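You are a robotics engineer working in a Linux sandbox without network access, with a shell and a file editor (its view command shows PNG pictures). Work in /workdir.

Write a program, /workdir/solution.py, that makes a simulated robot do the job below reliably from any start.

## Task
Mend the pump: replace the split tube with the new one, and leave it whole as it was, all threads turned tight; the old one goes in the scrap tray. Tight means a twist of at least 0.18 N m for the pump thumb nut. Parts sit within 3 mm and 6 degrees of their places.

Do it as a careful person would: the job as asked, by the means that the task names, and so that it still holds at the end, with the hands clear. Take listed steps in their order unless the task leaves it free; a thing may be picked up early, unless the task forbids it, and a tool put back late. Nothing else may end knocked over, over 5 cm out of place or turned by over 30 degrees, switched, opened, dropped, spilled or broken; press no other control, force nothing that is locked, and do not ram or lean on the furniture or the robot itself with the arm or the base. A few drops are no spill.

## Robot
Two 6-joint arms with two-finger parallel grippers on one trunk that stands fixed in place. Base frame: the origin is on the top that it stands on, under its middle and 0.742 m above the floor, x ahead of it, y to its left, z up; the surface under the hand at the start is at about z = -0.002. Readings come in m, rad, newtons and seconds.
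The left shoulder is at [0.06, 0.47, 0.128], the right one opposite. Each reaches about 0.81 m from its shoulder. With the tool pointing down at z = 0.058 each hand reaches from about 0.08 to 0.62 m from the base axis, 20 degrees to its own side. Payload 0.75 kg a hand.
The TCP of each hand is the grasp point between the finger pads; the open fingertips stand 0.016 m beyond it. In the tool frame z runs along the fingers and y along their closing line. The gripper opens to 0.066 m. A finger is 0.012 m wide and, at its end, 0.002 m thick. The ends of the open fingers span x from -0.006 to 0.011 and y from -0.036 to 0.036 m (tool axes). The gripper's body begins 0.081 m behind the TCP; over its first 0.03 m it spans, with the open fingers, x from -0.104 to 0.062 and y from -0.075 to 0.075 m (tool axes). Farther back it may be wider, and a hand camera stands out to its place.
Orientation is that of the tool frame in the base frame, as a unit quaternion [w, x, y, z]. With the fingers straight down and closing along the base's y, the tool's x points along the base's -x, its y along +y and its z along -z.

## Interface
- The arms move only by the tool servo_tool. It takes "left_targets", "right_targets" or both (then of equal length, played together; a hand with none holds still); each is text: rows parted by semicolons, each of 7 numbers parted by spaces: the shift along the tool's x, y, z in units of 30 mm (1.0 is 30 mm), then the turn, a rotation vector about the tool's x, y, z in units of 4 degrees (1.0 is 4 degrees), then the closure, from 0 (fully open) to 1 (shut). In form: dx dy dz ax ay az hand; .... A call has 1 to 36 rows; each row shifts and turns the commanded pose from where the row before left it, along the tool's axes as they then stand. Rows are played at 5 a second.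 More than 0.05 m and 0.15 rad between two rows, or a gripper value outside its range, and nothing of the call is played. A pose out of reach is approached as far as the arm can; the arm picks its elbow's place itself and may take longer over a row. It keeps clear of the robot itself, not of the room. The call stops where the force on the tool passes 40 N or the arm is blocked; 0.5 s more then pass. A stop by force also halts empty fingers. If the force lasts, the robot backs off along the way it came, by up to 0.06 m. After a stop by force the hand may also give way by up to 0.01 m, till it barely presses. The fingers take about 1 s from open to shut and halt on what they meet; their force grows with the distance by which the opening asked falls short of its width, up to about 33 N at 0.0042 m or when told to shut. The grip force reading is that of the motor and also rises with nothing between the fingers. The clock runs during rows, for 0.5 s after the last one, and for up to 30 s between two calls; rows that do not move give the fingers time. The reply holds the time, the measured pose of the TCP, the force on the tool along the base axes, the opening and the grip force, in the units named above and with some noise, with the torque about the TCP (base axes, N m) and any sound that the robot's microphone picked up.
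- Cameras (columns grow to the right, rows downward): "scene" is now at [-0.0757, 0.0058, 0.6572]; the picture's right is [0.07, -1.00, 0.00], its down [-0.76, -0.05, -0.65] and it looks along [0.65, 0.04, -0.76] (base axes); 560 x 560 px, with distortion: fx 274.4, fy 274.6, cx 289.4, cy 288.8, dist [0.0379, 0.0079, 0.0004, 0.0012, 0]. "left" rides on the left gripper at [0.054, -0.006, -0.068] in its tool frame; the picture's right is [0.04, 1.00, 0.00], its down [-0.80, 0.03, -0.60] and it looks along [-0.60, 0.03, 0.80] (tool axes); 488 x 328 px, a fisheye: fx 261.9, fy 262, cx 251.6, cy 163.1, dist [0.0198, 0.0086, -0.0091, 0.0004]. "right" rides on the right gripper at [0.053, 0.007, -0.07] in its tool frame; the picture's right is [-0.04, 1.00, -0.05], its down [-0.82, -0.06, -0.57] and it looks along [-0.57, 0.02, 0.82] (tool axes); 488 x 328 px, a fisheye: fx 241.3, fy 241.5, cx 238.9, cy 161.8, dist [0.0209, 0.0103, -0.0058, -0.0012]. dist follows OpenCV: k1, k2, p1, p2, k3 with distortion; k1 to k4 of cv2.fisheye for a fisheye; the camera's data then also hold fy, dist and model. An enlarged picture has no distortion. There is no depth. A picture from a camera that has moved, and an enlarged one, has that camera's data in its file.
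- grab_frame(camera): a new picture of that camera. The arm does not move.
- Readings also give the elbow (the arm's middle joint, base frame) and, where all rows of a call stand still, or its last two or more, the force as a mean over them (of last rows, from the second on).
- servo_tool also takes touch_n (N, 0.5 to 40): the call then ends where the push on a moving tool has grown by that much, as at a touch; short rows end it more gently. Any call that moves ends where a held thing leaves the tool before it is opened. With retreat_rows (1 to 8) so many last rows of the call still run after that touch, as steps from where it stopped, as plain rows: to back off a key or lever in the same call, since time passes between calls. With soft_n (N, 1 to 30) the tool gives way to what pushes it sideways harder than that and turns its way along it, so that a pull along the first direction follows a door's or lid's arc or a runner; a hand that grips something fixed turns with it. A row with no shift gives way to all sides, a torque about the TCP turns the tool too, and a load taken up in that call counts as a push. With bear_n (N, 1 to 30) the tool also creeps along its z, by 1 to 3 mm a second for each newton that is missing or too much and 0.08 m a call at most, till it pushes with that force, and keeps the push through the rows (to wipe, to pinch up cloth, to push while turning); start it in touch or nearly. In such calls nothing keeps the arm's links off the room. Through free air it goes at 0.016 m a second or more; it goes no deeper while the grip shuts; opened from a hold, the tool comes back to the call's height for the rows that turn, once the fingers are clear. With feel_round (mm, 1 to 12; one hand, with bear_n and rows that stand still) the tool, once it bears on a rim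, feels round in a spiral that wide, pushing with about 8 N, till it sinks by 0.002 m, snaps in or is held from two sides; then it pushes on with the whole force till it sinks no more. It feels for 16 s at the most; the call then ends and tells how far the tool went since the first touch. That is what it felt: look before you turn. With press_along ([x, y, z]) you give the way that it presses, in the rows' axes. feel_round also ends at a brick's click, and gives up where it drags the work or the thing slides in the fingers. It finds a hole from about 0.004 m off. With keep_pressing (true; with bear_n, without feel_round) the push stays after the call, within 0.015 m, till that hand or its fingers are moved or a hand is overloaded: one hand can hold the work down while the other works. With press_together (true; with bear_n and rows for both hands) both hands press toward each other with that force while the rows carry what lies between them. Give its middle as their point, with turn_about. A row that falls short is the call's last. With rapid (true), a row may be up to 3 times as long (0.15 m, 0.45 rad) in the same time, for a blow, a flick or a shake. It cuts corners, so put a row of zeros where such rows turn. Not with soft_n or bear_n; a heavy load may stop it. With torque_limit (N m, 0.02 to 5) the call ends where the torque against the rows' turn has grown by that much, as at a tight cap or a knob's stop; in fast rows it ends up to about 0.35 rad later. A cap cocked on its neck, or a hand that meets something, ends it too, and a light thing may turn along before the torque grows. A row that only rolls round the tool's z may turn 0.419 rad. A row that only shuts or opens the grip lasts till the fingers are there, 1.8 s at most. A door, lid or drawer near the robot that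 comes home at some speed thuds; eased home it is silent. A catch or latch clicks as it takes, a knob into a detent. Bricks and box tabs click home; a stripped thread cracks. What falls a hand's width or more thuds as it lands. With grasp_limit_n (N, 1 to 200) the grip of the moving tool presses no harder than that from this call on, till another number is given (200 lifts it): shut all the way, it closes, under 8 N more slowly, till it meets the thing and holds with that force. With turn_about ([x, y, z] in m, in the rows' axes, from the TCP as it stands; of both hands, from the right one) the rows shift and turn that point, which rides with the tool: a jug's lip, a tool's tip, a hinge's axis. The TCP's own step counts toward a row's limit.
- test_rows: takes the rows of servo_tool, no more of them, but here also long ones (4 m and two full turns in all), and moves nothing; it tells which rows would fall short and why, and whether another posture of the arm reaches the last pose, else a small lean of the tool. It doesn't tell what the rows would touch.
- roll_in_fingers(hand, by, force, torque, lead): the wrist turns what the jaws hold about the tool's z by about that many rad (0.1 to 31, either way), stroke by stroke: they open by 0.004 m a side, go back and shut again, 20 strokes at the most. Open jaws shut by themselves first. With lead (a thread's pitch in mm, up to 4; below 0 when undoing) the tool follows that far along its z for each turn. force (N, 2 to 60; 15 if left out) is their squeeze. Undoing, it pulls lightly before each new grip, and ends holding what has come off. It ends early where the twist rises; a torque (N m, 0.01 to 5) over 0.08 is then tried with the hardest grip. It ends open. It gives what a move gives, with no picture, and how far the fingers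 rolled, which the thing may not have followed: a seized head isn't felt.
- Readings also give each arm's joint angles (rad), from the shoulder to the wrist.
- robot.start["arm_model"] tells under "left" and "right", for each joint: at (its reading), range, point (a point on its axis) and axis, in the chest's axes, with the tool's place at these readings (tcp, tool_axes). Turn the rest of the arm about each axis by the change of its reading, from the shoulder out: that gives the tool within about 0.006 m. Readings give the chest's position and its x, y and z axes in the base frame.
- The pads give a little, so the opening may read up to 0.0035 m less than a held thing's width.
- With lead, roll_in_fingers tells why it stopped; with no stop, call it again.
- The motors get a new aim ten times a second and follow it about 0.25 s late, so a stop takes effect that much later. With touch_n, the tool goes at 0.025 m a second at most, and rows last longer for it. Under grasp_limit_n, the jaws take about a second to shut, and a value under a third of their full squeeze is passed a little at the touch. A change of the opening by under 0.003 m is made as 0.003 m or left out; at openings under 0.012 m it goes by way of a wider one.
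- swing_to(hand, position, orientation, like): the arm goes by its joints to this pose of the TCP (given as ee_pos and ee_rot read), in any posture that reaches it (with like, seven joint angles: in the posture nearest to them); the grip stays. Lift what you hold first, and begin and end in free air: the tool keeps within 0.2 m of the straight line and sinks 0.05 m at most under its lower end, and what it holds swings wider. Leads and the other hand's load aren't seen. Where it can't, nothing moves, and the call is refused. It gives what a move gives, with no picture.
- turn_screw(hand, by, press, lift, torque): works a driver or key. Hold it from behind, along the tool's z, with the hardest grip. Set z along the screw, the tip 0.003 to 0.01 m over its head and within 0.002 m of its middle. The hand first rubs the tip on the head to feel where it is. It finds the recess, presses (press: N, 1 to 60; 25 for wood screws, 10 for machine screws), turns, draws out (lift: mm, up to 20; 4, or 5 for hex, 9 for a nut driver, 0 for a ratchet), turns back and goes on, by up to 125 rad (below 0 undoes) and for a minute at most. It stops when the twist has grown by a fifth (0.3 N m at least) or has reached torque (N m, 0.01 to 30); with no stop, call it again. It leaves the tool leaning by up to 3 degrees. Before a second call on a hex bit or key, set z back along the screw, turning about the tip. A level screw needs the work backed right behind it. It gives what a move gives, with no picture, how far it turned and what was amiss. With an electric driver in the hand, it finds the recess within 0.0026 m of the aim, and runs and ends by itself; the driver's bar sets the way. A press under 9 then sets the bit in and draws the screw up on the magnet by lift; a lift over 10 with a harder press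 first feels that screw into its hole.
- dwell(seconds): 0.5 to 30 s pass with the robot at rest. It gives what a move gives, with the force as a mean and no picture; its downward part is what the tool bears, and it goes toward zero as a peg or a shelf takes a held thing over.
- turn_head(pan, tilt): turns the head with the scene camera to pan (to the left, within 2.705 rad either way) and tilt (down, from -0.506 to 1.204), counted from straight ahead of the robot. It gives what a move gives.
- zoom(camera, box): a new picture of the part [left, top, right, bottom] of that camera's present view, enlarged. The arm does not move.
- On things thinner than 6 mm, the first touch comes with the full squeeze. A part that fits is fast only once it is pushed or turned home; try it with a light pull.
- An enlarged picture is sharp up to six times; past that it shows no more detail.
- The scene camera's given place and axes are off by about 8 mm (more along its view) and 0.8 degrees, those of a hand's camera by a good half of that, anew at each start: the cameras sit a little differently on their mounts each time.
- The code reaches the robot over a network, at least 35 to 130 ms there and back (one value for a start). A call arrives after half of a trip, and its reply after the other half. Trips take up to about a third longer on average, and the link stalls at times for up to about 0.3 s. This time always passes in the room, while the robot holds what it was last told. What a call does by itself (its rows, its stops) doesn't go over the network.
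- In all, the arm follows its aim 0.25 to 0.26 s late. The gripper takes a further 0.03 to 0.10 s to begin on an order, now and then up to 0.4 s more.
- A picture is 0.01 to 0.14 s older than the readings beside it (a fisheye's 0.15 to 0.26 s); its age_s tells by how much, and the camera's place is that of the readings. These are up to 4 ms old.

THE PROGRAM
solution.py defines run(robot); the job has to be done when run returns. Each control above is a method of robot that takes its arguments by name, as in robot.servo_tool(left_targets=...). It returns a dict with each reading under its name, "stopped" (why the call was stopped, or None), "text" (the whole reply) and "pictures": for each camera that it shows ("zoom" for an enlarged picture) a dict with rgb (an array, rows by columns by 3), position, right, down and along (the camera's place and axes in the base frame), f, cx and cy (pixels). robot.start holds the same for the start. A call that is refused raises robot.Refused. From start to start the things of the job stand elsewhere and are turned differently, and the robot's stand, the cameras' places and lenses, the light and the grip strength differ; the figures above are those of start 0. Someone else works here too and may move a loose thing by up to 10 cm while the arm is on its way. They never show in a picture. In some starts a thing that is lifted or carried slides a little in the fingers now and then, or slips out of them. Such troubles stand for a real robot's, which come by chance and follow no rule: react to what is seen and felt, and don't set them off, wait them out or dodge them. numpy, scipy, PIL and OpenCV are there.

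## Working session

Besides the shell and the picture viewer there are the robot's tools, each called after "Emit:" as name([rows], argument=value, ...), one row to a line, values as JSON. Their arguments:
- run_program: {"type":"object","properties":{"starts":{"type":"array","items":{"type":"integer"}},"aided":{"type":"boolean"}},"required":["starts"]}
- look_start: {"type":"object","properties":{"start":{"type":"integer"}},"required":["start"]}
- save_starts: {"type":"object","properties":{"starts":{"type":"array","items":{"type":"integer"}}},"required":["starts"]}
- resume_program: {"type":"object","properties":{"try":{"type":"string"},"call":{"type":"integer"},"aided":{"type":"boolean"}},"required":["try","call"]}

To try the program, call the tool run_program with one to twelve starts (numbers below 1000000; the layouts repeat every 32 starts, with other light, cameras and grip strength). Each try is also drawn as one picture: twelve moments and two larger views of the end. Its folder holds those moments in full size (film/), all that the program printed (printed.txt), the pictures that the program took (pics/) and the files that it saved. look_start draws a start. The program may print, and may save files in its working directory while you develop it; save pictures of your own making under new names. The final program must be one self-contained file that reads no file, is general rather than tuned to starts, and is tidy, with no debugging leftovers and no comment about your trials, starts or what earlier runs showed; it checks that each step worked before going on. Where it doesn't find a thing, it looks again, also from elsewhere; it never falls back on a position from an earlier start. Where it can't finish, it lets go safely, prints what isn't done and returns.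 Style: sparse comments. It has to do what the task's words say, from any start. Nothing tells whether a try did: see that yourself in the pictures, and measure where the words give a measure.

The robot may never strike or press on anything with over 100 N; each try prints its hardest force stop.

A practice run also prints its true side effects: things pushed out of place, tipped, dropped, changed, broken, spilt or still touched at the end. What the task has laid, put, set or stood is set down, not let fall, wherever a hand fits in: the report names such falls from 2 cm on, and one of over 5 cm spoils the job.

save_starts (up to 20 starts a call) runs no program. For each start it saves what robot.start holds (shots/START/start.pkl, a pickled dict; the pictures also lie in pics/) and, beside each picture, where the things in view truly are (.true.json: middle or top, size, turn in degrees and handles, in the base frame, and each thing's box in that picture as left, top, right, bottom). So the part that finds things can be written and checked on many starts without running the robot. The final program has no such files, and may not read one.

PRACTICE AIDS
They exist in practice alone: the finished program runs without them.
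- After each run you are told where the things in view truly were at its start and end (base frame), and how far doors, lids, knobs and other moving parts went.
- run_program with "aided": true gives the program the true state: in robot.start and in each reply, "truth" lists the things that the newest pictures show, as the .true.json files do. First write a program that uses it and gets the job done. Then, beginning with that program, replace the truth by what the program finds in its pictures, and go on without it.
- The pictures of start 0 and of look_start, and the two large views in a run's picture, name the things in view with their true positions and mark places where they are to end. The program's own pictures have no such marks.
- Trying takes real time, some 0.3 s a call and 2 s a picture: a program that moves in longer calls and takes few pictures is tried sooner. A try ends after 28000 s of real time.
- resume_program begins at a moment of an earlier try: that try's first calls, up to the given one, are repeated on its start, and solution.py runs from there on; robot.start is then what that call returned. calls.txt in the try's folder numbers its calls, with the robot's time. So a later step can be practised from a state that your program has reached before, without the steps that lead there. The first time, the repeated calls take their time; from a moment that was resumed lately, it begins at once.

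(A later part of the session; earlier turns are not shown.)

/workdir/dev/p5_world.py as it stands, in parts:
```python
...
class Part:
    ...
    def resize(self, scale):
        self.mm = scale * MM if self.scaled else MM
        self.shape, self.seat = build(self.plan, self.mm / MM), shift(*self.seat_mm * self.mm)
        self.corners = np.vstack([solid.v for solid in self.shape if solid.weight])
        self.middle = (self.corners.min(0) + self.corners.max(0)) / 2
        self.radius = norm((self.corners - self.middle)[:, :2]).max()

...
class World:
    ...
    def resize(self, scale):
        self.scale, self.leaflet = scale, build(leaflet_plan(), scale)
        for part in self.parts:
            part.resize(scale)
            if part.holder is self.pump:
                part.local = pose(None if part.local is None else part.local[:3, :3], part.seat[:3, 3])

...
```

View /workdir/runs/036_start24/film.png

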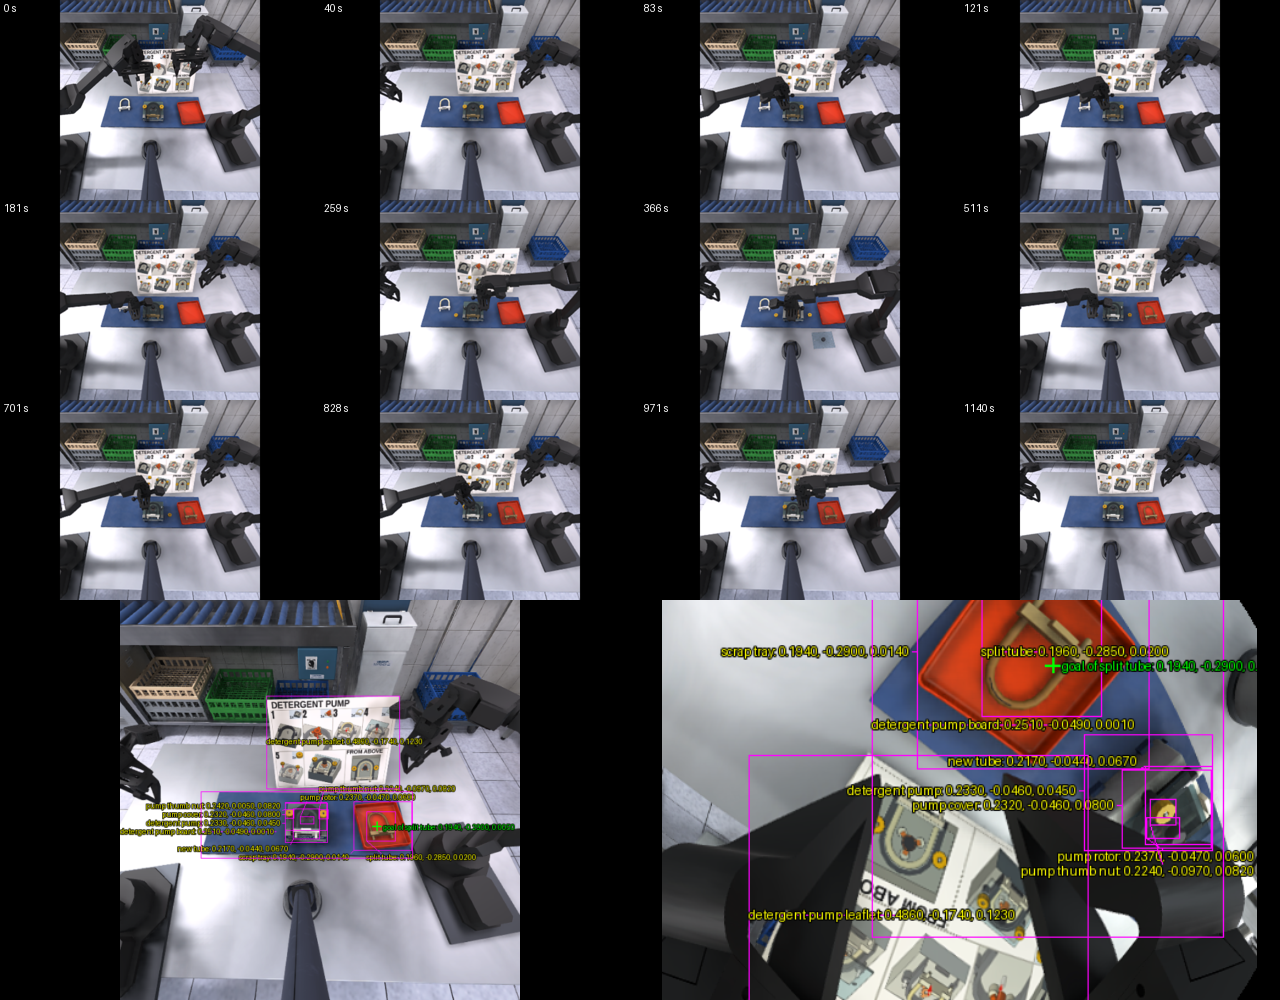

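Emit:
run_program(starts=[28,29,30,31])

```text
start 28: the program ran to its end; ended at 652 s after 751 calls; force stops 0; side effects: none; picture: runs/037_start28/film.png
truly, at the start (base frame, m): pump rotor middle [0.273, 0.044, 0.065], turned -84.0 degrees; new tube middle [0.282, 0.22, 0.02], turned -16.0 degrees; pump cover middle [0.268, 0.043, 0.084], turned -84.0 degrees; pump thumb nut middle [0.263, 0.095, 0.088], turned -114.0 degrees; pump thumb nut middle [0.274, -0.008, 0.086], turned -84.0 degrees; split tube middle [0.252, 0.041, 0.071], turned -84.0 degrees; scrap tray top [0.317, -0.197, 0.009], turned 96.0 degrees; detergent pump middle [0.268, 0.043, 0.05], turned -84.0 degrees; scrap tray middle [0.317, -0.197, 0.018], turned 96.0 degrees; detergent pump board middle [0.287, 0.045, 0.005], turned -84.0 degrees; detergent pump leaflet middle [0.553, 0.053, 0.127], turned -84.0 degrees
truly, at the end (base frame, m): pump rotor middle [0.273, 0.044, 0.065], turned -84.0 degrees; new tube middle [0.282, 0.22, 0.02], turned -16.0 degrees; pump cover middle [0.154, 0.138, 0.036], turned -54.0 degrees; pump thumb nut middle [0.153, 0.231, 0.012], turned -57.0 degrees; pump thumb nut middle [0.251, -0.071, 0.012], turned 6.0 degrees; split tube middle [0.252, 0.042, 0.071], turned -84.0 degrees; scrap tray top [0.317, -0.197, 0.009], turned 96.0 degrees; scrap tray middle [0.317, -0.197, 0.018], turned 96.0 degrees; detergent pump middle [0.269, 0.044, 0.05], turned -84.0 degrees; detergent pump board middle [0.287, 0.045, 0.005], turned -84.0 degrees; detergent pump leaflet middle [0.553, 0.053, 0.127], turned -84.0 degrees
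The left nut is taken off.
The right nut is taken off.
Setback: the left arm stopped: stopped in row 7 (left hand): the held thing left the tool; the commanded pose is now the measured one.
Setback: the cover is not where it was.
Setback: the grip missed the cover.
Setback: the cover is not where it was.
Setback: the cover is not where it was.
Setback: the cover was not found.
Not done: the cover is not taken off.
Not done: the split tube is not laid in the scrap tray.
Not done: the new tube is not fitted.
Not done: the cover is not fitted.
Not done: the left nut is not screwed on tight.
Not done: the right nut is not screwed on tight.
Not done: the split tube is not seen in the scrap tray at the end.

start 29: the program ran to its end; ended at 1169 s after 639 calls; force stops 0; side effects: none; picture: runs/037_start29/film.png
truly, at the start (base frame, m): pump rotor middle [0.201, -0.043, 0.069], turned -77.0 degrees; new tube middle [0.214, 0.155, 0.024], turned -14.0 degrees; pump cover middle [0.197, -0.044, 0.089], turned -77.0 degrees; pump thumb nut middle [0.185, 0.006, 0.091], turned -154.0 degrees; pump thumb nut middle [0.209, -0.095, 0.091], turned 6.0 degrees; split tube middle [0.181, -0.048, 0.075], turned -77.0 degrees; scrap tray top [0.248, -0.289, 0.013], turned 98.0 degrees; scrap tray middle [0.248, -0.289, 0.022], turned 98.0 degrees; detergent pump leaflet middle [0.493, -0.1, 0.131], turned -76.0 degrees; detergent pump middle [0.197, -0.044, 0.054], turned -77.0 degrees; detergent pump board middle [0.215, -0.04, 0.009], turned -77.0 degrees
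truly, at the end (base frame, m): pump rotor middle [0.201, -0.044, 0.069], turned -78.0 degrees; new tube middle [0.181, -0.049, 0.075], turned -78.0 degrees; pump cover middle [0.197, -0.044, 0.089], turned -78.0 degrees; pump thumb nut middle [0.186, 0.006, 0.09], turned -56.0 degrees; pump thumb nut middle [0.208, -0.095, 0.09], turned 126.0 degrees; split tube middle [0.252, -0.289, 0.028], turned -172.0 degrees; scrap tray top [0.248, -0.289, 0.013], turned 98.0 degrees; scrap tray middle [0.248, -0.289, 0.022], turned 98.0 degrees; detergent pump leaflet middle [0.493, -0.1, 0.131], turned -76.0 degrees; detergent pump middle [0.197, -0.045, 0.054], turned -78.0 degrees; detergent pump board middle [0.215, -0.041, 0.009], turned -77.0 degrees
Setback: the left nut does not come off.
The left nut is taken off.
The right nut is taken off.
The cover is taken off.
The split tube is laid in the scrap tray.
The new tube is fitted.
The cover is fitted.
The left nut is screwed on tight.
The right nut is screwed on tight.
The split tube is seen in the scrap tray at the end.

start 30: the program ran to its end; ended at 1271 s after 634 calls; force stops 0; side effects: none; picture: runs/037_start30/film.png
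truly, at the start (base frame, m): pump rotor middle [0.207, -0.021, 0.068], turned -79.0 degrees; new tube middle [0.246, 0.21, 0.021], turned 37.0 degrees; pump cover middle [0.202, -0.022, 0.089], turned -79.0 degrees; pump thumb nut middle [0.192, 0.032, 0.092], turned 177.0 degrees; pump thumb nut middle [0.213, -0.076, 0.092], turned -162.0 degrees; split tube middle [0.185, -0.025, 0.075], turned -79.0 degrees; scrap tray top [0.247, -0.271, 0.009], turned 100.0 degrees; detergent pump leaflet middle [0.479, -0.009, 0.126], turned -83.0 degrees; scrap tray middle [0.247, -0.271, 0.017], turned 100.0 degrees; detergent pump middle [0.203, -0.022, 0.052], turned -79.0 degrees; detergent pump board middle [0.222, -0.019, 0.005], turned -79.0 degrees
truly, at the end (base frame, m): pump rotor middle [0.207, -0.021, 0.068], turned -80.0 degrees; new tube middle [0.186, -0.024, 0.075], turned -80.0 degrees; pump cover middle [0.202, -0.021, 0.089], turned -80.0 degrees; pump thumb nut middle [0.193, 0.032, 0.091], turned -113.0 degrees; pump thumb nut middle [0.212, -0.076, 0.091], turned 158.0 degrees; split tube middle [0.251, -0.268, 0.025], turned -169.0 degrees; scrap tray top [0.247, -0.271, 0.009], turned 100.0 degrees; scrap tray middle [0.247, -0.271, 0.017], turned 100.0 degrees; detergent pump middle [0.203, -0.022, 0.052], turned -80.0 degrees; detergent pump board middle [0.222, -0.018, 0.005], turned -79.0 degrees; detergent pump leaflet middle [0.479, -0.009, 0.126], turned -83.0 degrees
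The left nut is taken off.
The right nut is taken off.
The cover is taken off.
The split tube is laid in the scrap tray.
Setback: the left arm stopped: stopped in row 22 (left hand): the held thing left the tool; the commanded pose is now the measured one.
The new tube is fitted.
The cover is fitted.
The left nut is screwed on tight.
The right nut is screwed on tight.
The split tube is seen in the scrap tray at the end.

start 31: the program ran to its end; ended at 1136 s after 621 calls; force stops 0; side effects: none; picture: runs/037_start31/film.png
truly, at the start (base frame, m): pump rotor middle [0.311, -0.063, 0.073], turned -87.0 degrees; new tube middle [0.399, 0.12, 0.025], turned -85.0 degrees; pump cover middle [0.306, -0.064, 0.094], turned -87.0 degrees; pump thumb nut middle [0.304, -0.008, 0.097], turned -151.0 degrees; pump thumb nut middle [0.31, -0.119, 0.099], turned -32.0 degrees; split tube middle [0.289, -0.065, 0.08], turned -87.0 degrees; scrap tray top [0.343, -0.313, 0.014], turned 176.0 degrees; scrap tray middle [0.343, -0.313, 0.022], turned 176.0 degrees; detergent pump middle [0.307, -0.064, 0.057], turned -87.0 degrees; detergent pump board middle [0.327, -0.062, 0.01], turned -87.0 degrees; detergent pump leaflet middle [0.58, -0.053, 0.13], turned -84.0 degrees
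truly, at the end (base frame, m): pump rotor middle [0.312, -0.065, 0.073], turned -87.0 degrees; new tube middle [0.29, -0.065, 0.08], turned -87.0 degrees; pump cover middle [0.308, -0.064, 0.094], turned -87.0 degrees; pump thumb nut middle [0.304, -0.009, 0.096], turned -40.0 degrees; pump thumb nut middle [0.31, -0.12, 0.096], turned 151.0 degrees; split tube middle [0.345, -0.312, 0.03], turned 177.0 degrees; scrap tray top [0.343, -0.314, 0.014], turned 176.0 degrees; scrap tray middle [0.343, -0.314, 0.022], turned 176.0 degrees; detergent pump middle [0.307, -0.064, 0.057], turned -87.0 degrees; detergent pump board middle [0.327, -0.063, 0.01], turned -87.0 degrees; detergent pump leaflet middle [0.58, -0.053, 0.13], turned -84.0 degrees
The left nut is taken off.
The right nut is taken off.
The cover is taken off.
The split tube is laid in the scrap tray.
The new tube is fitted.
The cover is fitted.
The left nut is screwed on tight.
The right nut is screwed on tight.
The split tube is seen in the scrap tray at the end.
```

View /workdir/runs/037_start28/film.png

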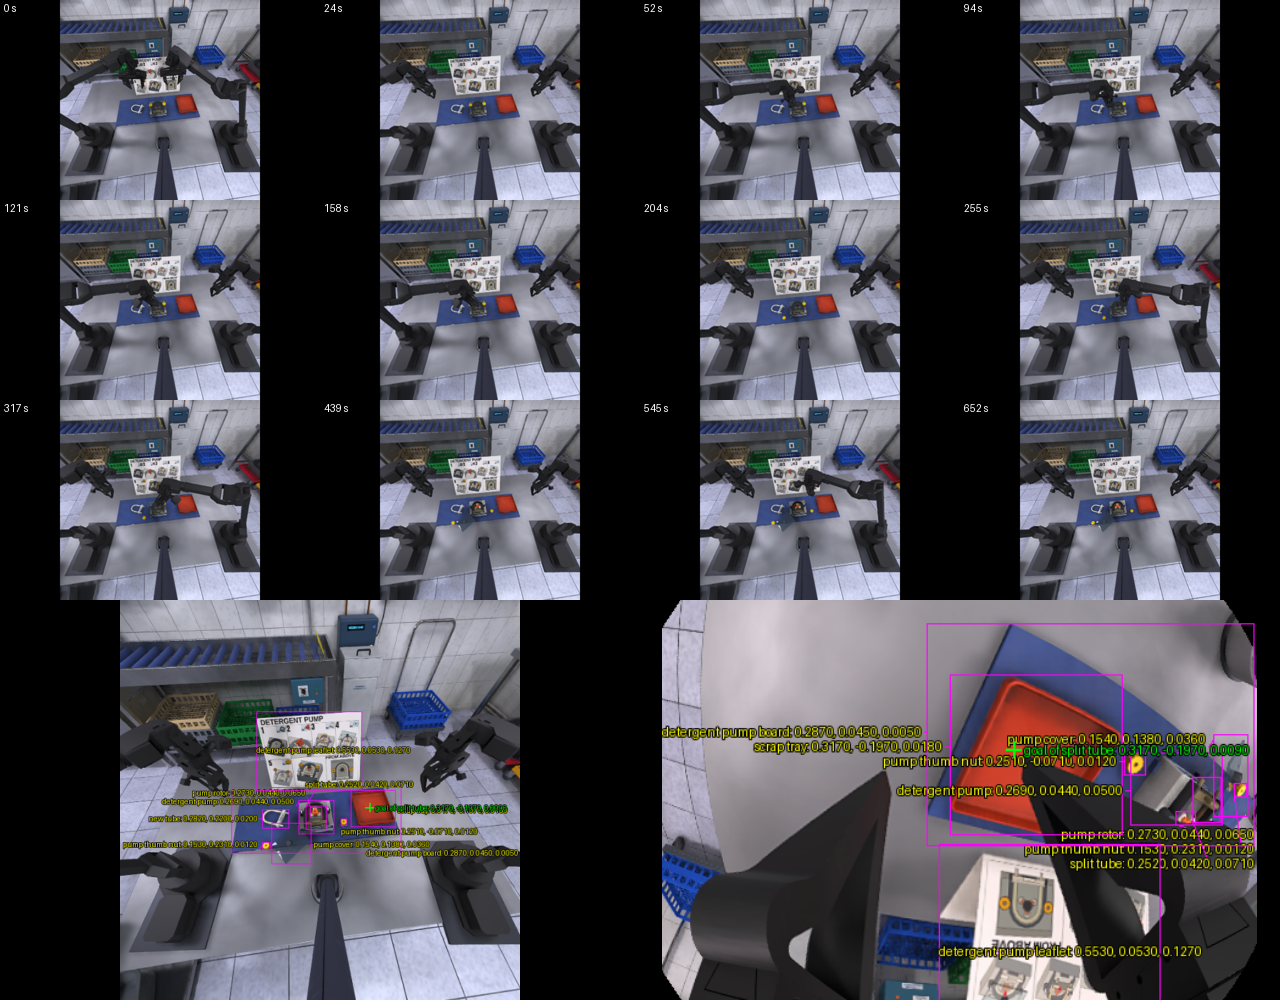

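```bash
cd /workdir && ls dev && cat dev/build.py && ls runs/037_start28/pics | wc -l && ls runs/037_start28/pics | sed -n '1,12p' && grep -n -v -E "servo_tool$|zoom$" runs/037_start28/calls.txt | head
```

```text
a1.py
a2.py
a3.py
a4.py
a5.py
a6.py
a7.py
a8.py
base.py
build.py
bundle.py
bundle2.py
d005.pkl
d006.pkl
d012.pkl
dfing.pkl
fall_test.py
geo.json
geo.py
harness.py
lib.py
p1_math.py
p2_vision.py
p3_shapes.py
p4_arm.py
p5_world.py
p6_handling.py
p7_job.py
plan_test.py
plot.py
t1.py
t10.py
t11.py
t12.py
t13.py
t14.py
t2.py
t3.py
t4.py
t5.py
t6.py
t7.py
t8.py
t9.py
vis.py
import sys,json,glob
def core(dev=True):
    s=''.join(open(f).read() for f in sorted(glob.glob('/workdir/dev/p[0-9]_*.py')))
    if dev:
        if 'g.bx' in s: s+='import types\ng=types.SimpleNamespace(**%r)\n'%json.load(open('/workdir/dev/geo.json'))
        return s+open('/workdir/dev/harness.py').read()
    return ''.join(l for l in s.splitlines(True) if '# DEV' not in l).rstrip()+'\n'
if __name__=='__main__':
    if sys.argv[1]=='final': s=core(False)
    else:
        s=core()+open(sys.argv[1]).read()
        s+='''
_run=run
def run(robot):
    import contextlib
    with open('debug.txt','w') as f, contextlib.redirect_stdout(f): _run(robot)
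    print(''.join(l[:160]+'\\n' for l in open('debug.txt').read().splitlines()[-2:]))
'''
    compile(s,'solution.py','exec'); open('/workdir/solution.py','w').write(s)
1106
000_left.json
000_left.png
000_right.json
000_right.png
000_scene.json
000_scene.png
004_zoom.json
004_zoom.png
005_zoom.json
005_zoom.png
006_zoom.json
006_zoom.png
```

```bash
cd /workdir && cat dev/harness.py && cat dev/lib.py && cat dev/fall_test.py && ls *.py scripts 2>/dev/null; ls /workdir; awk '$2>330 && $2<480' runs/037_start28/calls.txt | awk '{printf "%s:%s:%s ", $1,$2,substr($4,1,1)}'
```

```text
# ================= DEV HARNESS
import pickle, os, traceback, time
np.set_printoptions(precision=1, suppress=True, linewidth=200)
DEV = dict(rec=None, n=0)
class Rec:
    def __init__(s, robot):
        s.robot=robot; s.start=robot.start; s.Refused=robot.Refused; s.log=[('start',{},robot.start)]; s.calls=0; s.truth={}; s.t=0
        s.take(robot.start)
    def take(s,r):
        d={}
        for t in r.get('truth',[]):
            if 'centre' in t: d.setdefault(t['name'],[]).append(t)
        s.truth.update(d); s.fresh=d; s.t=r.get('time_s',s.t)
    def __getattr__(s,n):
        def f(**k):
            r=getattr(s.robot,n)(**k); s.calls+=1
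            s.log.append((n,k,r)); s.take(r)
            if r.get('stopped'): debug('STOPPED',n,r['stopped'])
            ex=extra(r)
            if ex and n!='zoom': debug('REPLY',n,ex)
            return r
        return f
def extra(r): return {k:v for k,v in r.items() if not(k.startswith(('left_','right_','chest','head pan','left joints allow','right joints allow')) or k in('stopped','text','time_s','truth','pictures','arm_model'))}
def debug(*a):
    R=DEV['rec']
    print(f'[{R.calls} {R.t:.0f}s]' if R else '',*[('%.3f'%x if isinstance(x,float) else x) for x in a],flush=True)
def overlay(edges,poses,k=2):
    im=cv2.resize(np.clip(edges.view.rgb@np.linalg.inv(VIVID),0,255).astype(np.uint8),None,fx=k,fy=k,interpolation=cv2.INTER_CUBIC)[...,::-1].copy()
    for p,f in zip(edges.project(poses)[0],edges.found):
        cv2.circle(im,tuple(int(v) for v in np.round(np.clip((p+.5)*k-.5,-1e4,1e4)*16)),22,(0,255,0) if f>0.3 else (0,0,255),-1,cv2.LINE_AA,4)
    return im
def debug_fit(w,sight,edges,poses,d):
    DEV['n']+=1; R=DEV['rec']; DEV['last']=(edges,poses)
    if DEV.get('quiet'): return
    U=spread(1,1,1,1)
    debug('fit',DEV['n'],sight.eye.side,'%.2f'%sight.score,'cam',d[0]/U,*['%s %.2f %s'%(p.name,s,d[1+list(sight.places).index(p)]/U if p in sight.places else '') for p,s in sight.scores.items()])
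    if R:
        os.makedirs('fits',exist_ok=True); cv2.imwrite(f"fits/{DEV['n']:03d}.jpg",overlay(edges,poses))
        parts=w.known()
        R.log.append(('fit',dict(n=DEV['n'],eye=sight.eye.side,poses=poses,names=[p.name for p in parts],holders=[getattr(p.holder,'side',getattr(p.holder,'name',None)) for p in parts],gaps=[a.gap() for a in w.arms],scale=w.scale,scores={p.name:s for p,s in sight.scores.items()}),{}))
TRUE={'left nut':'pump thumb nut','right nut':'pump thumb nut','cover':'pump cover','new tube':'new tube','split tube':'split tube','scrap tray':'scrap tray','pump':'detergent pump'}
def truth(*names):
    R=DEV['rec']
    for n in names: debug('TRUTH',n,[(t['centre'],t['yaw'],t['tilt'],t['foot_top_z']) for t in R.fresh.get(n,[])])
def compare(w):
    for p in w.known():
        c=apply(p.pose(),p.middle); ts=DEV['rec'].truth.get(TRUE[p.name],[])
        if ts:
            t=min(ts,key=lambda t:norm(c-t['centre'])); debug('ERR',p.name,(c-t['centre'])*1e3,'yaw %.0f'%(wrap(yaw_of(p.pose())-t['yaw']*DEG)/DEG))
def checkpoint(w,name):
    R=DEV['rec']; w.link.robot=None
    pickle.dump((w,R.calls,DEV['n']),open(f'ck_{name}.pkl'.replace(' ','_'),'wb')); w.link.robot=R
    debug('CHECKPOINT',name)
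def refresh(w):
    for a in w.arms: a.chain.lengths=norm(np.diff(a.chain.point[[1,2,4]],axis=0))
    for p in w.parts: p.__dict__.setdefault('askew',False)
    w.pump.plan=pump_plan()+board_plan()
    for n in w.nuts: n.plan=nut_plan()
    for p in (w.pump,*w.nuts): p.resize(w.scale)
    return w
def restore(path):
    w,calls,DEV['n']=pickle.loads(path); [p.__dict__.setdefault("askew",False) for p in w.parts]; R=DEV['rec']; R.calls=calls; w.link.robot=R
    return refresh(w)
def run(robot):
    import sys,types
    m=sys.modules.setdefault(World.__module__,types.ModuleType(World.__module__))
    for k,v in list(globals().items()):
        if isinstance(v,type) and not hasattr(m,k): setattr(m,k,v)
    R=DEV['rec']=Rec(robot); t=time.time()
    try: trial(R)
    except Exception: traceback.print_exc(file=sys.stdout)
    finally:
        pickle.dump(R.log,open('log.pkl','wb'))
        debug('real time %.0f cpu %.0f'%(time.time()-t,time.process_time()))
import sys; sys.path.insert(0,'/workdir/dev')
import build as _b
exec(_b.core())
import json,glob
def fits_of(run):
    L=pickle.load(open(f'/workdir/runs/{run}/log.pkl','rb')); out=[]
    for n,k,r in L:
        if n=='zoom': last=r['pictures']['zoom']
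        if n=='fit': out.append(dict(k,pic=last,run=run))
    return out
PLANS={'pump':lambda:pump_plan()+board_plan(),'cover':lambda:cover_plan(),'left nut':lambda:nut_plan(),'right nut':lambda:nut_plan(),'split tube':lambda:tube_plan(TAN,BROWN),'new tube':lambda:tube_plan(WHITE,CREAM),'scrap tray':lambda:tray_plan()}
def sheet(ims,cols,path='/tmp/m.png',size=None):
    if size: ims=[cv2.resize(i,(size,size*i.shape[0]//i.shape[1]),interpolation=cv2.INTER_AREA) for i in ims]
    while len(ims)%cols: ims.append(ims[0]*0)
    cv2.imwrite(path,np.vstack([np.hstack(ims[i:i+cols]) for i in range(0,len(ims),cols)]))
def shot_truth(s):
    f=glob.glob(f'/workdir/shots/{s}/pics/*scene.true.json'); T=json.load(open(f[0])); T=T if isinstance(T,list) else T.get('things',T)
    d={}
    for t in T:
        if 'centre' in t: d.setdefault(t['name'],t)
    return d
def load(run,ck):
    class U(pickle.Unpickler):
        def find_class(s,m,n):
            return globals()[n] if n in globals() and isinstance(globals()[n],type) and not m.startswith(('numpy','scipy')) else super().find_class(m,n)
    return refresh(U(open(f'/workdir/runs/{run}/ck_{ck}.pkl','rb')).load()[0])
exec(open('/workdir/dev/lib.py').read())
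import re,os,time
from multiprocessing import Pool
def cases(pat):
    out=[]
    for f in sorted(glob.glob(f'/workdir/runs/{pat}*/debug.txt')):
        run=f.split('/')[-2]; cache=f'/tmp/fall_{run}.pkl'
        if not os.path.exists(cache):
            L=open(f).read().split('\n'); log=[x for x in pickle.load(open(f'/workdir/runs/{run}/log.pkl','rb')) if x[0]!='fit']; cs=[]
            off=int(re.match(r'\[(\d+)',[l for l in L if 'real time' in l][0]).group(1))-len(log)+1
            for i,l in enumerate(L):
                if ' DROP ' in l:
                    name=l.split('DROP ')[1].split(' at')[0]; ck=next(m for m in L[i:] if 'CHECKPOINT trouble' in m).split()[-1]; n=int(ck[7:])-off; pics=[]; tr=None
                    for nm,k,r in log[n:]:
                        if nm=='zoom' and k['camera']=='scene': pics.append(r['pictures']['zoom'])
                        if nm=='servo_tool' and len(pics)>2: break
                        tr=[t for t in r.get('truth',[]) if t['name']==TRUE[name]] or tr
                    cs.append((run,ck,name,pics,tr))
            pickle.dump(cs,open(cache,'wb'))
        out+=pickle.load(open(cache,'rb'))
    return out
class Off(Repair):
    def clear(s,but=None): pass
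    def hover(s,*a): return None
    def tiles(s,n): return World.tiles(s,n)[:1]
    def zoom(s,eye,points,margin=0.05):
        P=apply(inv(eye.camera()),points); xy=np.clip(P[:,:2]/P[:,2:],[-1.1,-.7],[1.1,.7]); lo,hi=xy.min(0)-margin,xy.max(0)+margin
        C=camera_pose(eye.lens); R=C[:3,:3]; f=560/(hi-lo).max(); c=279.5-f*(lo+hi)/2
        K=np.array([[f,0,c[0]],[0,f,c[1]],[0,0,1]]); im=np.full((560,560,3),120,np.uint8)
        for p in sorted(s.pics,key=lambda p:p['f']):
            Hm=np.array([[p['f'],0,p['cx']],[0,p['f'],p['cy']],[0,0,1]])@camera_pose(p)[:3,:3].T@R@np.linalg.inv(K)
            src=cv2.GaussianBlur(p['rgb'],(0,0),.4*p['f']/f) if p['f']>1.3*f else p['rgb']
            cv2.warpPerspective(src,Hm,(560,560),im,cv2.INTER_LINEAR|cv2.WARP_INVERSE_MAP,cv2.BORDER_TRANSPARENT)
        return View(dict(rgb=im,f=f,cx=c[0],cy=c[1],right=R[:,0],down=R[:,1],along=R[:,2],position=C[:3,3]))

_df=debug_fit
def debug_fit(w,sight,edges,poses,d):
    _df(w,sight,edges,poses,d); DEV['all'].append((sight.score,edges,poses))
def one(c):
    run,ck,name,pics,tr=c; w=load(run,ck); w.__class__=Off; w.pics=pics; DEV['all']=[]
    for a in w.arms: a.base[2]+=1
    p=[q for q in w.parts if q.name==name][0]; p.put(None); w.head.fix=np.zeros(6); t=time.process_time()
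    w.refind(w.head,w.picture(w.head,[w.pump]),w.pump,spread(10,0,0,4)); DEV['all']=[]
    try:
        w.find(p); m=apply(p.pose(),p.middle); T=min(tr,key=lambda t:norm(m-t['centre'])); r=f"{p.askew} err {np.round((m-T['centre'])*1e3)} yaw {yaw_of(p.pose())/DEG:.0f}/{T['yaw']:.0f} tilt {tilt_of(p.pose())/DEG:.0f}/{T['tilt']}"
    except Trouble: r='NOT FOUND'
    A=sorted(DEV['all'],key=lambda a:-a[0]); im=overlay(*A[0][1:],k=1) if A else np.zeros((560,560,3),np.uint8)
    cv2.putText(im,f'{run} {name}',(5,25),0,.8,(255,0,255),2)
    return f"{run[9:]} {name}: {r} scores {[round(float(a[0]),2) for a in A[:4]]} cpu {time.process_time()-t:.0f}",im
if __name__=='__main__':
    C=[c for p in sys.argv[1].split(',') for c in cases(p) if c[4]]; pick=[int(a) for a in sys.argv[2:] if a.isdigit()] or [i for i,c in enumerate(C) if 'all' in sys.argv or max(t['tilt'] for t in c[4])>0]
    if 'v' not in sys.argv:
        def debug(*a): pass
    res=Pool(2).map(one,[C[i] for i in pick],1) if len(pick)>1 else [one(C[pick[0]])]
    for i,(r,_) in zip(pick,res): print(i,r)
    sheet([im for _,im in res],min(4,len(res)),size=400 if len(res)>3 else None)
dr.py
ed.py
jolt.py
lg.py
mk2.py
mont.py
mv.py
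sh.py
sl.py
solution.py
tg.py
__pycache__
ctx.sh
d
dev
dr.py
ed.py
jolt.py
lg.py
mk.sh
mk2.py
mont.py
mv.py
old
pics
rep.sh
runs
sh.py
shots
sl.py
solution.py
start0
tg.py
177:334.6:s 178:336.4:s 179:340.0:s 180:340.1:z 181:341.2:s 182:342.0:s 183:342.1:z 184:343.8:s 185:344.6:s 186:345.9:s 187:346.1:z 188:351.9:s 189:351.9:z 190:353.4:s 191:354.2:s 192:355.1:s 193:355.9:s 194:356.7:s 195:357.5:s 196:358.3:s 197:359.1:s 198:359.9:s 199:361.6:s 200:362.4:s 201:363.8:s 202:363.9:z 203:368.0:s 204:370.8:s 205:370.9:z 206:373.8:s 207:373.9:z 208:376.6:s 209:378.4:s 210:380.2:s 211:381.9:s 212:382.7:s 213:384.5:s 214:384.6:z 215:387.2:s 216:388.8:s 217:391.2:s 218:391.3:z 219:391.7:z 220:391.9:z 221:392.2:z 222:392.4:z 223:392.5:z 224:392.8:z 225:393.1:z 226:393.3:z 227:393.6:z 228:395.2:z 229:395.4:z 230:395.6:z 231:395.8:z 232:396.0:z 233:396.2:z 234:396.5:z 235:396.9:z 236:397.1:z 237:397.3:z 238:397.5:z 239:397.8:z 240:398.1:z 241:398.3:z 242:398.5:z 243:398.7:z 244:398.9:z 245:399.2:z 246:399.5:z 247:399.7:z 248:399.9:z 249:400.2:z 250:400.5:z 251:400.8:z 252:401.0:z 253:401.2:z 254:401.4:z 255:401.8:z 256:402.1:z 257:402.3:z 258:402.6:z 259:402.8:z 260:403.1:z 261:403.3:z 262:403.7:z 263:404.0:z 264:404.2:z 265:404.4:z 266:404.6:z 267:404.9:z 268:405.2:z 269:405.4:z 270:405.6:z 271:406.0:z 272:406.2:z 273:406.5:z 274:406.7:z 275:407.0:z 276:407.3:z 277:407.5:z 278:407.7:z 279:408.0:z 280:408.3:z 281:408.6:z 282:408.9:z 283:409.1:z 284:409.4:z 285:409.7:z 286:410.0:z 287:410.3:z 288:410.5:z 289:410.7:z 290:411.0:z 291:411.2:z 292:411.5:z 293:411.8:z 294:412.1:z 295:412.4:z 296:412.6:z 297:412.9:z 298:413.1:z 299:413.4:z 300:413.6:z 301:413.9:z 302:416.4:s 303:416.5:z 304:416.8:z 305:417.0:z 306:417.2:z 307:418.6:z 308:418.8:z 309:418.9:z 310:419.1:z 311:419.3:z 312:419.4:z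 313:420.7:s 314:420.8:z 315:421.1:z 316:421.2:z 317:421.4:z 318:422.9:z 319:423.0:z 320:423.2:z 321:423.3:z 322:423.5:z 323:423.7:z 324:425.5:s 325:425.6:z 326:425.9:z 327:426.1:z 328:426.2:z 329:427.7:z 330:427.9:z 331:428.1:z 332:428.3:z 333:428.5:z 334:428.8:z 335:430.8:z 336:431.0:z 337:431.2:z 338:431.4:z 339:431.6:z 340:431.8:z 341:433.8:s 342:433.9:z 343:434.1:z 344:434.3:z 345:436.9:z 346:439.4:z 347:439.6:z 348:439.9:z 349:440.3:z 350:440.6:z 351:440.8:z 352:443.6:s 353:443.7:z 354:445.2:s 355:447.2:s 356:447.3:z 357:447.7:z 358:447.9:z 359:448.1:z 360:448.3:z 361:448.4:z 362:448.7:z 363:449.0:z 364:450.7:z 365:450.9:z 366:453.3:s 367:453.4:z 368:453.6:z 369:453.8:z 370:454.0:z 371:455.3:z 372:455.5:z 373:455.8:z 374:461.3:s 375:461.4:z 376:464.3:s 377:464.4:z 378:466.4:s 379:468.6:s 380:470.5:s 381:472.3:s 382:474.1:s 383:475.8:s 
```

```bash
cd /workdir && cat mont.py; cat mk.sh rep.sh ctx.sh; cat mk2.py; ls d; cat dev/t14.py | head -80; nproc
cat > /tmp/mm.py <<'E'
import cv2,sys,numpy as np,glob
run=sys.argv[1]; ims=[]
for n in sys.argv[3:]:
    f=glob.glob(f'/workdir/runs/{run}/pics/{int(n):03d}_*.png')
    if not f: print('none',n); continue
    im=cv2.resize(cv2.imread(f[0]),(400,400),interpolation=cv2.INTER_AREA); cv2.putText(im,n,(5,25),0,.8,(255,0,255),2); ims.append(im)
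c=int(sys.argv[2])
while len(ims)%c: ims.append(ims[0]*0)
cv2.imwrite('/tmp/m.png',np.vstack([np.hstack(ims[i:i+c]) for i in range(0,len(ims),c)]))
E
python3 /tmp/mm.py 037_start28 4 206 208 215 219 226 304 315 326 343 354 376 378
```

```text
import sys
from PIL import Image, ImageDraw
def mont(files, out, cols=2, scale=1.0):
    ims=[Image.open(f).convert('RGB') for f in files]
    ims=[i.resize((int(i.width*scale),int(i.height*scale)),Image.LANCZOS) for i in ims]
    w=max(i.width for i in ims); h=max(i.height for i in ims)
    rows=(len(ims)+cols-1)//cols
    M=Image.new('RGB',(w*cols,h*rows))
    d=ImageDraw.Draw(M)
    for k,i in enumerate(ims):
        M.paste(i,((k%cols)*w,(k//cols)*h))
        d.text(((k%cols)*w+2,(k//cols)*h+2),'/'.join(files[k].split('/')[-3::2]),fill=(255,0,255))
    M.save(out)
if __name__=='__main__':
    mont(sys.argv[4:],sys.argv[1],int(sys.argv[2]),float(sys.argv[3]))
#!/bin/bash
# mk.sh run ck first last [trial] : build a resume program with the checkpoint embedded
python3 - "$@" <<'P'
import sys,base64,subprocess,re
run,ck,a,b=sys.argv[1:5]; t=sys.argv[5] if len(sys.argv)>5 else 'dev/t11.py'
data=open(f'/workdir/runs/{run}/ck_{ck}.pkl','rb').read()
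open('/tmp/trial.py','w').write(f'import base64\nCK=base64.b64decode({base64.b64encode(data)!r})\nFIRST,LAST={a},{b}\n'+open(t).read())
subprocess.run(['python3','dev/build.py','/tmp/trial.py'])
print([l for l in open(f'/workdir/runs/{run}/debug.txt') if l.replace(' ','_').strip().endswith('CHECKPOINT_'+ck)])
P
#!/bin/bash
cd /workdir; R=$(cd runs; ls -d $1*)
grep Setback runs/$1*/debug.txt | sed 's/runs\///; s/debug.txt:Setback://; s/; the commanded.*//' | cut -c1-130; python3 mv.py $R | grep -v '\[\]$'; python3 sl.py $R
for r in $R; do echo -n "${r#*start}: $(awk '/STEP/{if(s)printf "%d/%d ",a,i; s=($0~/put_/); a=0;i=0} /aligned/{a++} /inserted/{i++} END{printf "%d/%d",a,i}' runs/$r/debug.txt); "; done; echo
#!/bin/bash
# ctx.sh run pattern before after [nth]
f=/workdir/runs/$1/debug.txt; n=$(grep -n "$2" $f | sed -n "${5:-1}p" | cut -d: -f1); sed -n "$((n-$3)),$((n+$4))p" $f | grep -v "ERR\|REPLY\|CHECKP" | sed 's/  */ /g; s/\([0-9]\)\. /\1 /g; s/-0 /0 /g'| cut -c1-${W:-150}
# mk2.py run:ck:first ... : one resume program for several checkpoints
import sys,base64,subprocess,re,zlib
D={}
for a in sys.argv[1:]:
    run,ck,k=a.split(':'); l=[l for l in open(f'/workdir/runs/{run}/debug.txt') if l.strip().endswith('CHECKPOINT '+ck)][0]
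    D[int(re.match(r'\[\d+ (\d+)s',l).group(1))]=(base64.b64encode(zlib.compress(open(f'/workdir/runs/{run}/ck_{ck}.pkl','rb').read())),int(k))
t=open('/workdir/dev/t14.py').read().replace("def trial(R):\n","def trial(R):\n    CK,FIRST=CKS[min(CKS,key=lambda t:abs(t-R.start['time_s']))]; CK=zlib.decompress(base64.b64decode(CK)); LAST=FIRST+1\n")
open('/tmp/trial.py','w').write(f'import base64,zlib\nCKS={D!r}\n'+t)
subprocess.run(['python3','dev/build.py','/tmp/trial.py']); print(list(D))
d
def trial(R):
    w=restore(CK); step,part,_=w.steps()[FIRST]; n=[0]
    def s2(p):
        n[0]+=1
        if n[0]==1: raise Trouble('resumed')
        step(p)
    tiles=World.tiles; World.tiles=lambda s,n:tiles(s,n)[:7]
    find=Handling.find
    def find2(s,p):
        try: find(s,p)
        except Trouble: raise RuntimeError('NOT FOUND '+p.name)
        debug('FOUND',p.name,p.askew,apply(p.pose(),p.middle)*1e3,'yaw %.0f tilt %.0f'%(yaw_of(p.pose())/DEG,tilt_of(p.pose())/DEG)); truth(TRUE[p.name])
    Handling.find=find2
    ok=w.persist(s2,part)
    for k,(step,part,_) in list(enumerate(w.steps()))[FIRST+1:LAST]:
        if ok: debug('STEP',step.__name__,part.name); ok=w.persist(step,part); checkpoint(w,f's{k+1}')
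    w.persist(w.let_go); debug('ALL DONE' if ok else 'GAVE UP')
2
none 206
none 219
none 226
```

View /tmp/m.png

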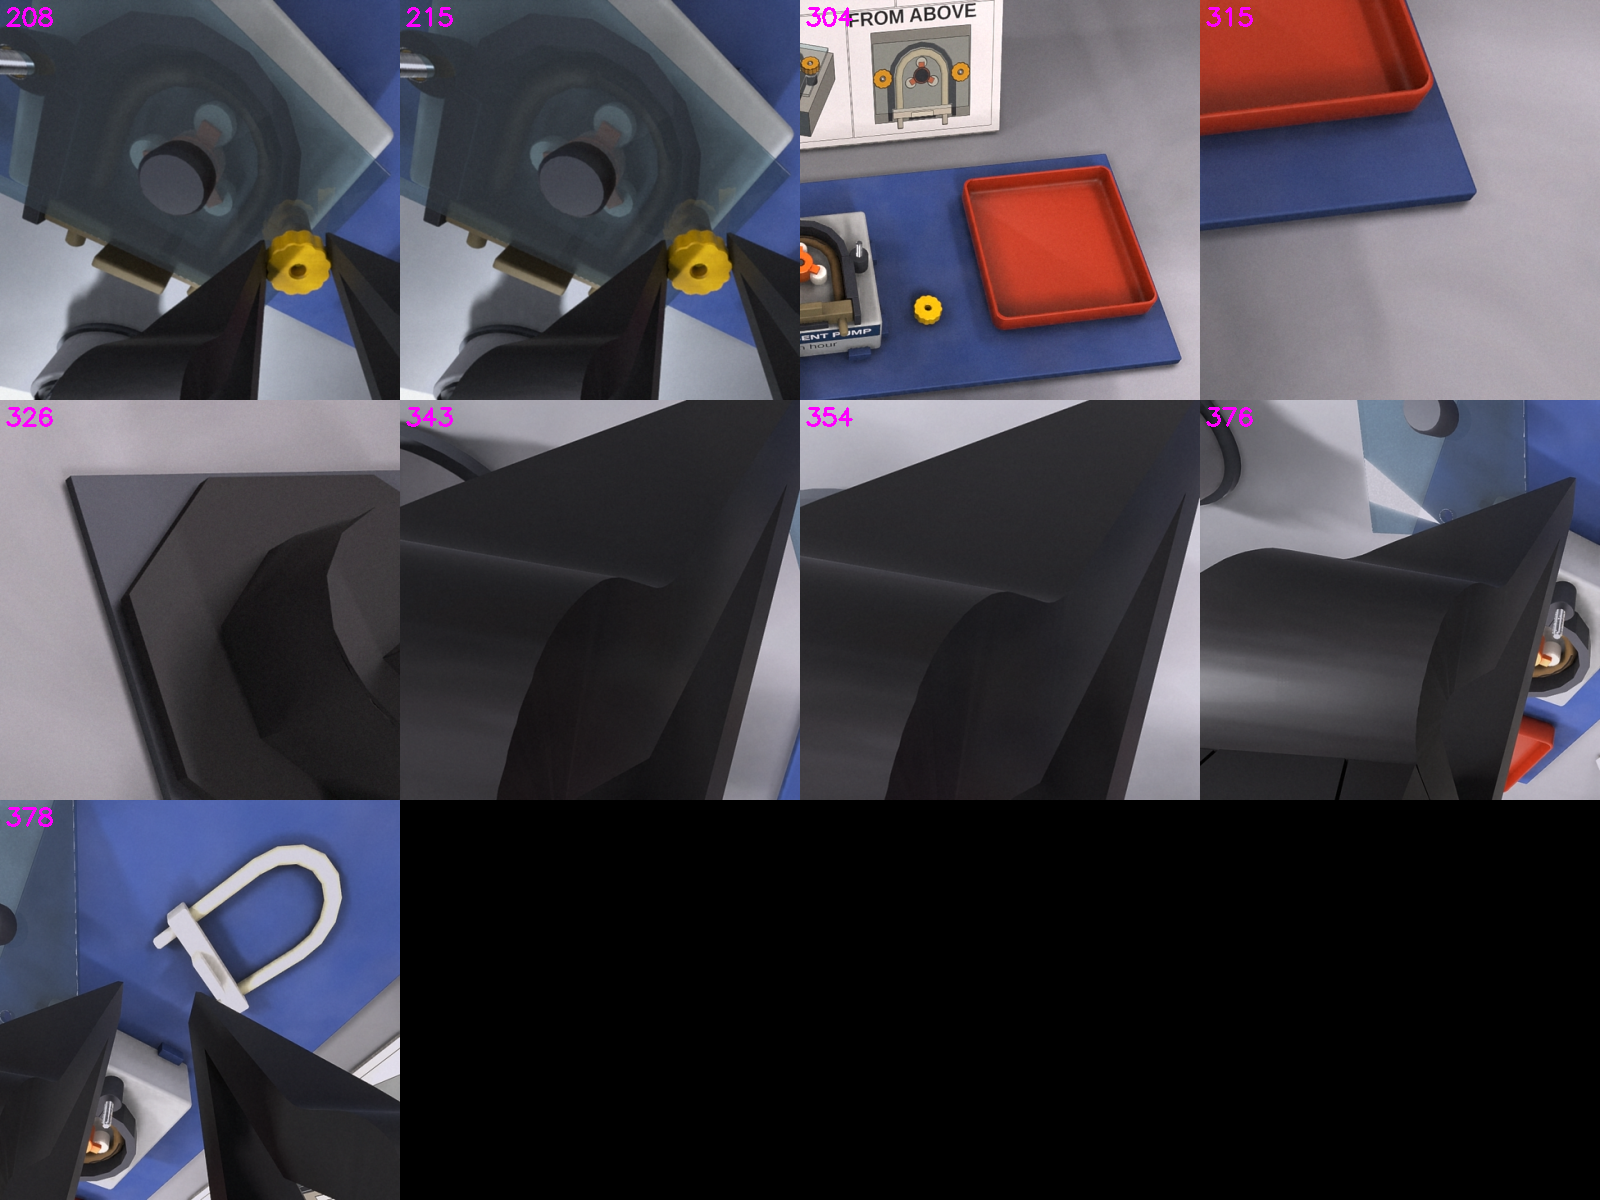

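```bash
cd /workdir && cat runs/037_start28/pics/304_zoom.json; echo
cat > /tmp/mm.py <<'E'
import cv2,sys,numpy as np,glob
run=sys.argv[1]; ims=[]
calls=[int(l.split()[0]) for l in open(f'/workdir/runs/{run}/calls.txt') if l.strip().endswith('zoom')]
files=sorted(glob.glob(f'/workdir/runs/{run}/pics/*_zoom.png'),key=lambda f:int(f.split('/')[-1].split('_')[0]))
print(len(calls),len(files)); M=dict(zip(calls,files))
S=int(sys.argv[2].split('x')[1]) if 'x' in sys.argv[2] else 400
for n in sys.argv[3:]:
    if int(n) not in M: print('none',n); continue
    im=cv2.resize(cv2.imread(M[int(n)]),(S,S),interpolation=cv2.INTER_AREA); cv2.putText(im,n,(5,25),0,.8,(255,0,255),2); ims.append(im)
c=int(sys.argv[2].split('x')[0])
while len(ims)%c: ims.append(ims[0]*0)
cv2.imwrite('/tmp/m.png',np.vstack([np.hstack(ims[i:i+c]) for i in range(0,len(ims),c)]))
E
python3 /tmp/mm.py 037_start28 4x350 205 207 214 218 228 303 314 325 342 353 375 377
```

```text
{"position": [-0.0868, -0.0014, 0.6439], "right": [-0.0189, -0.9998, 0.0], "down": [-0.8561, 0.0162, -0.5165], "along": [0.5165, -0.0098, -0.8563], "f": 1086.1, "cx": 69.5, "cy": 371.3, "age_s": 0.03}
550 550
```

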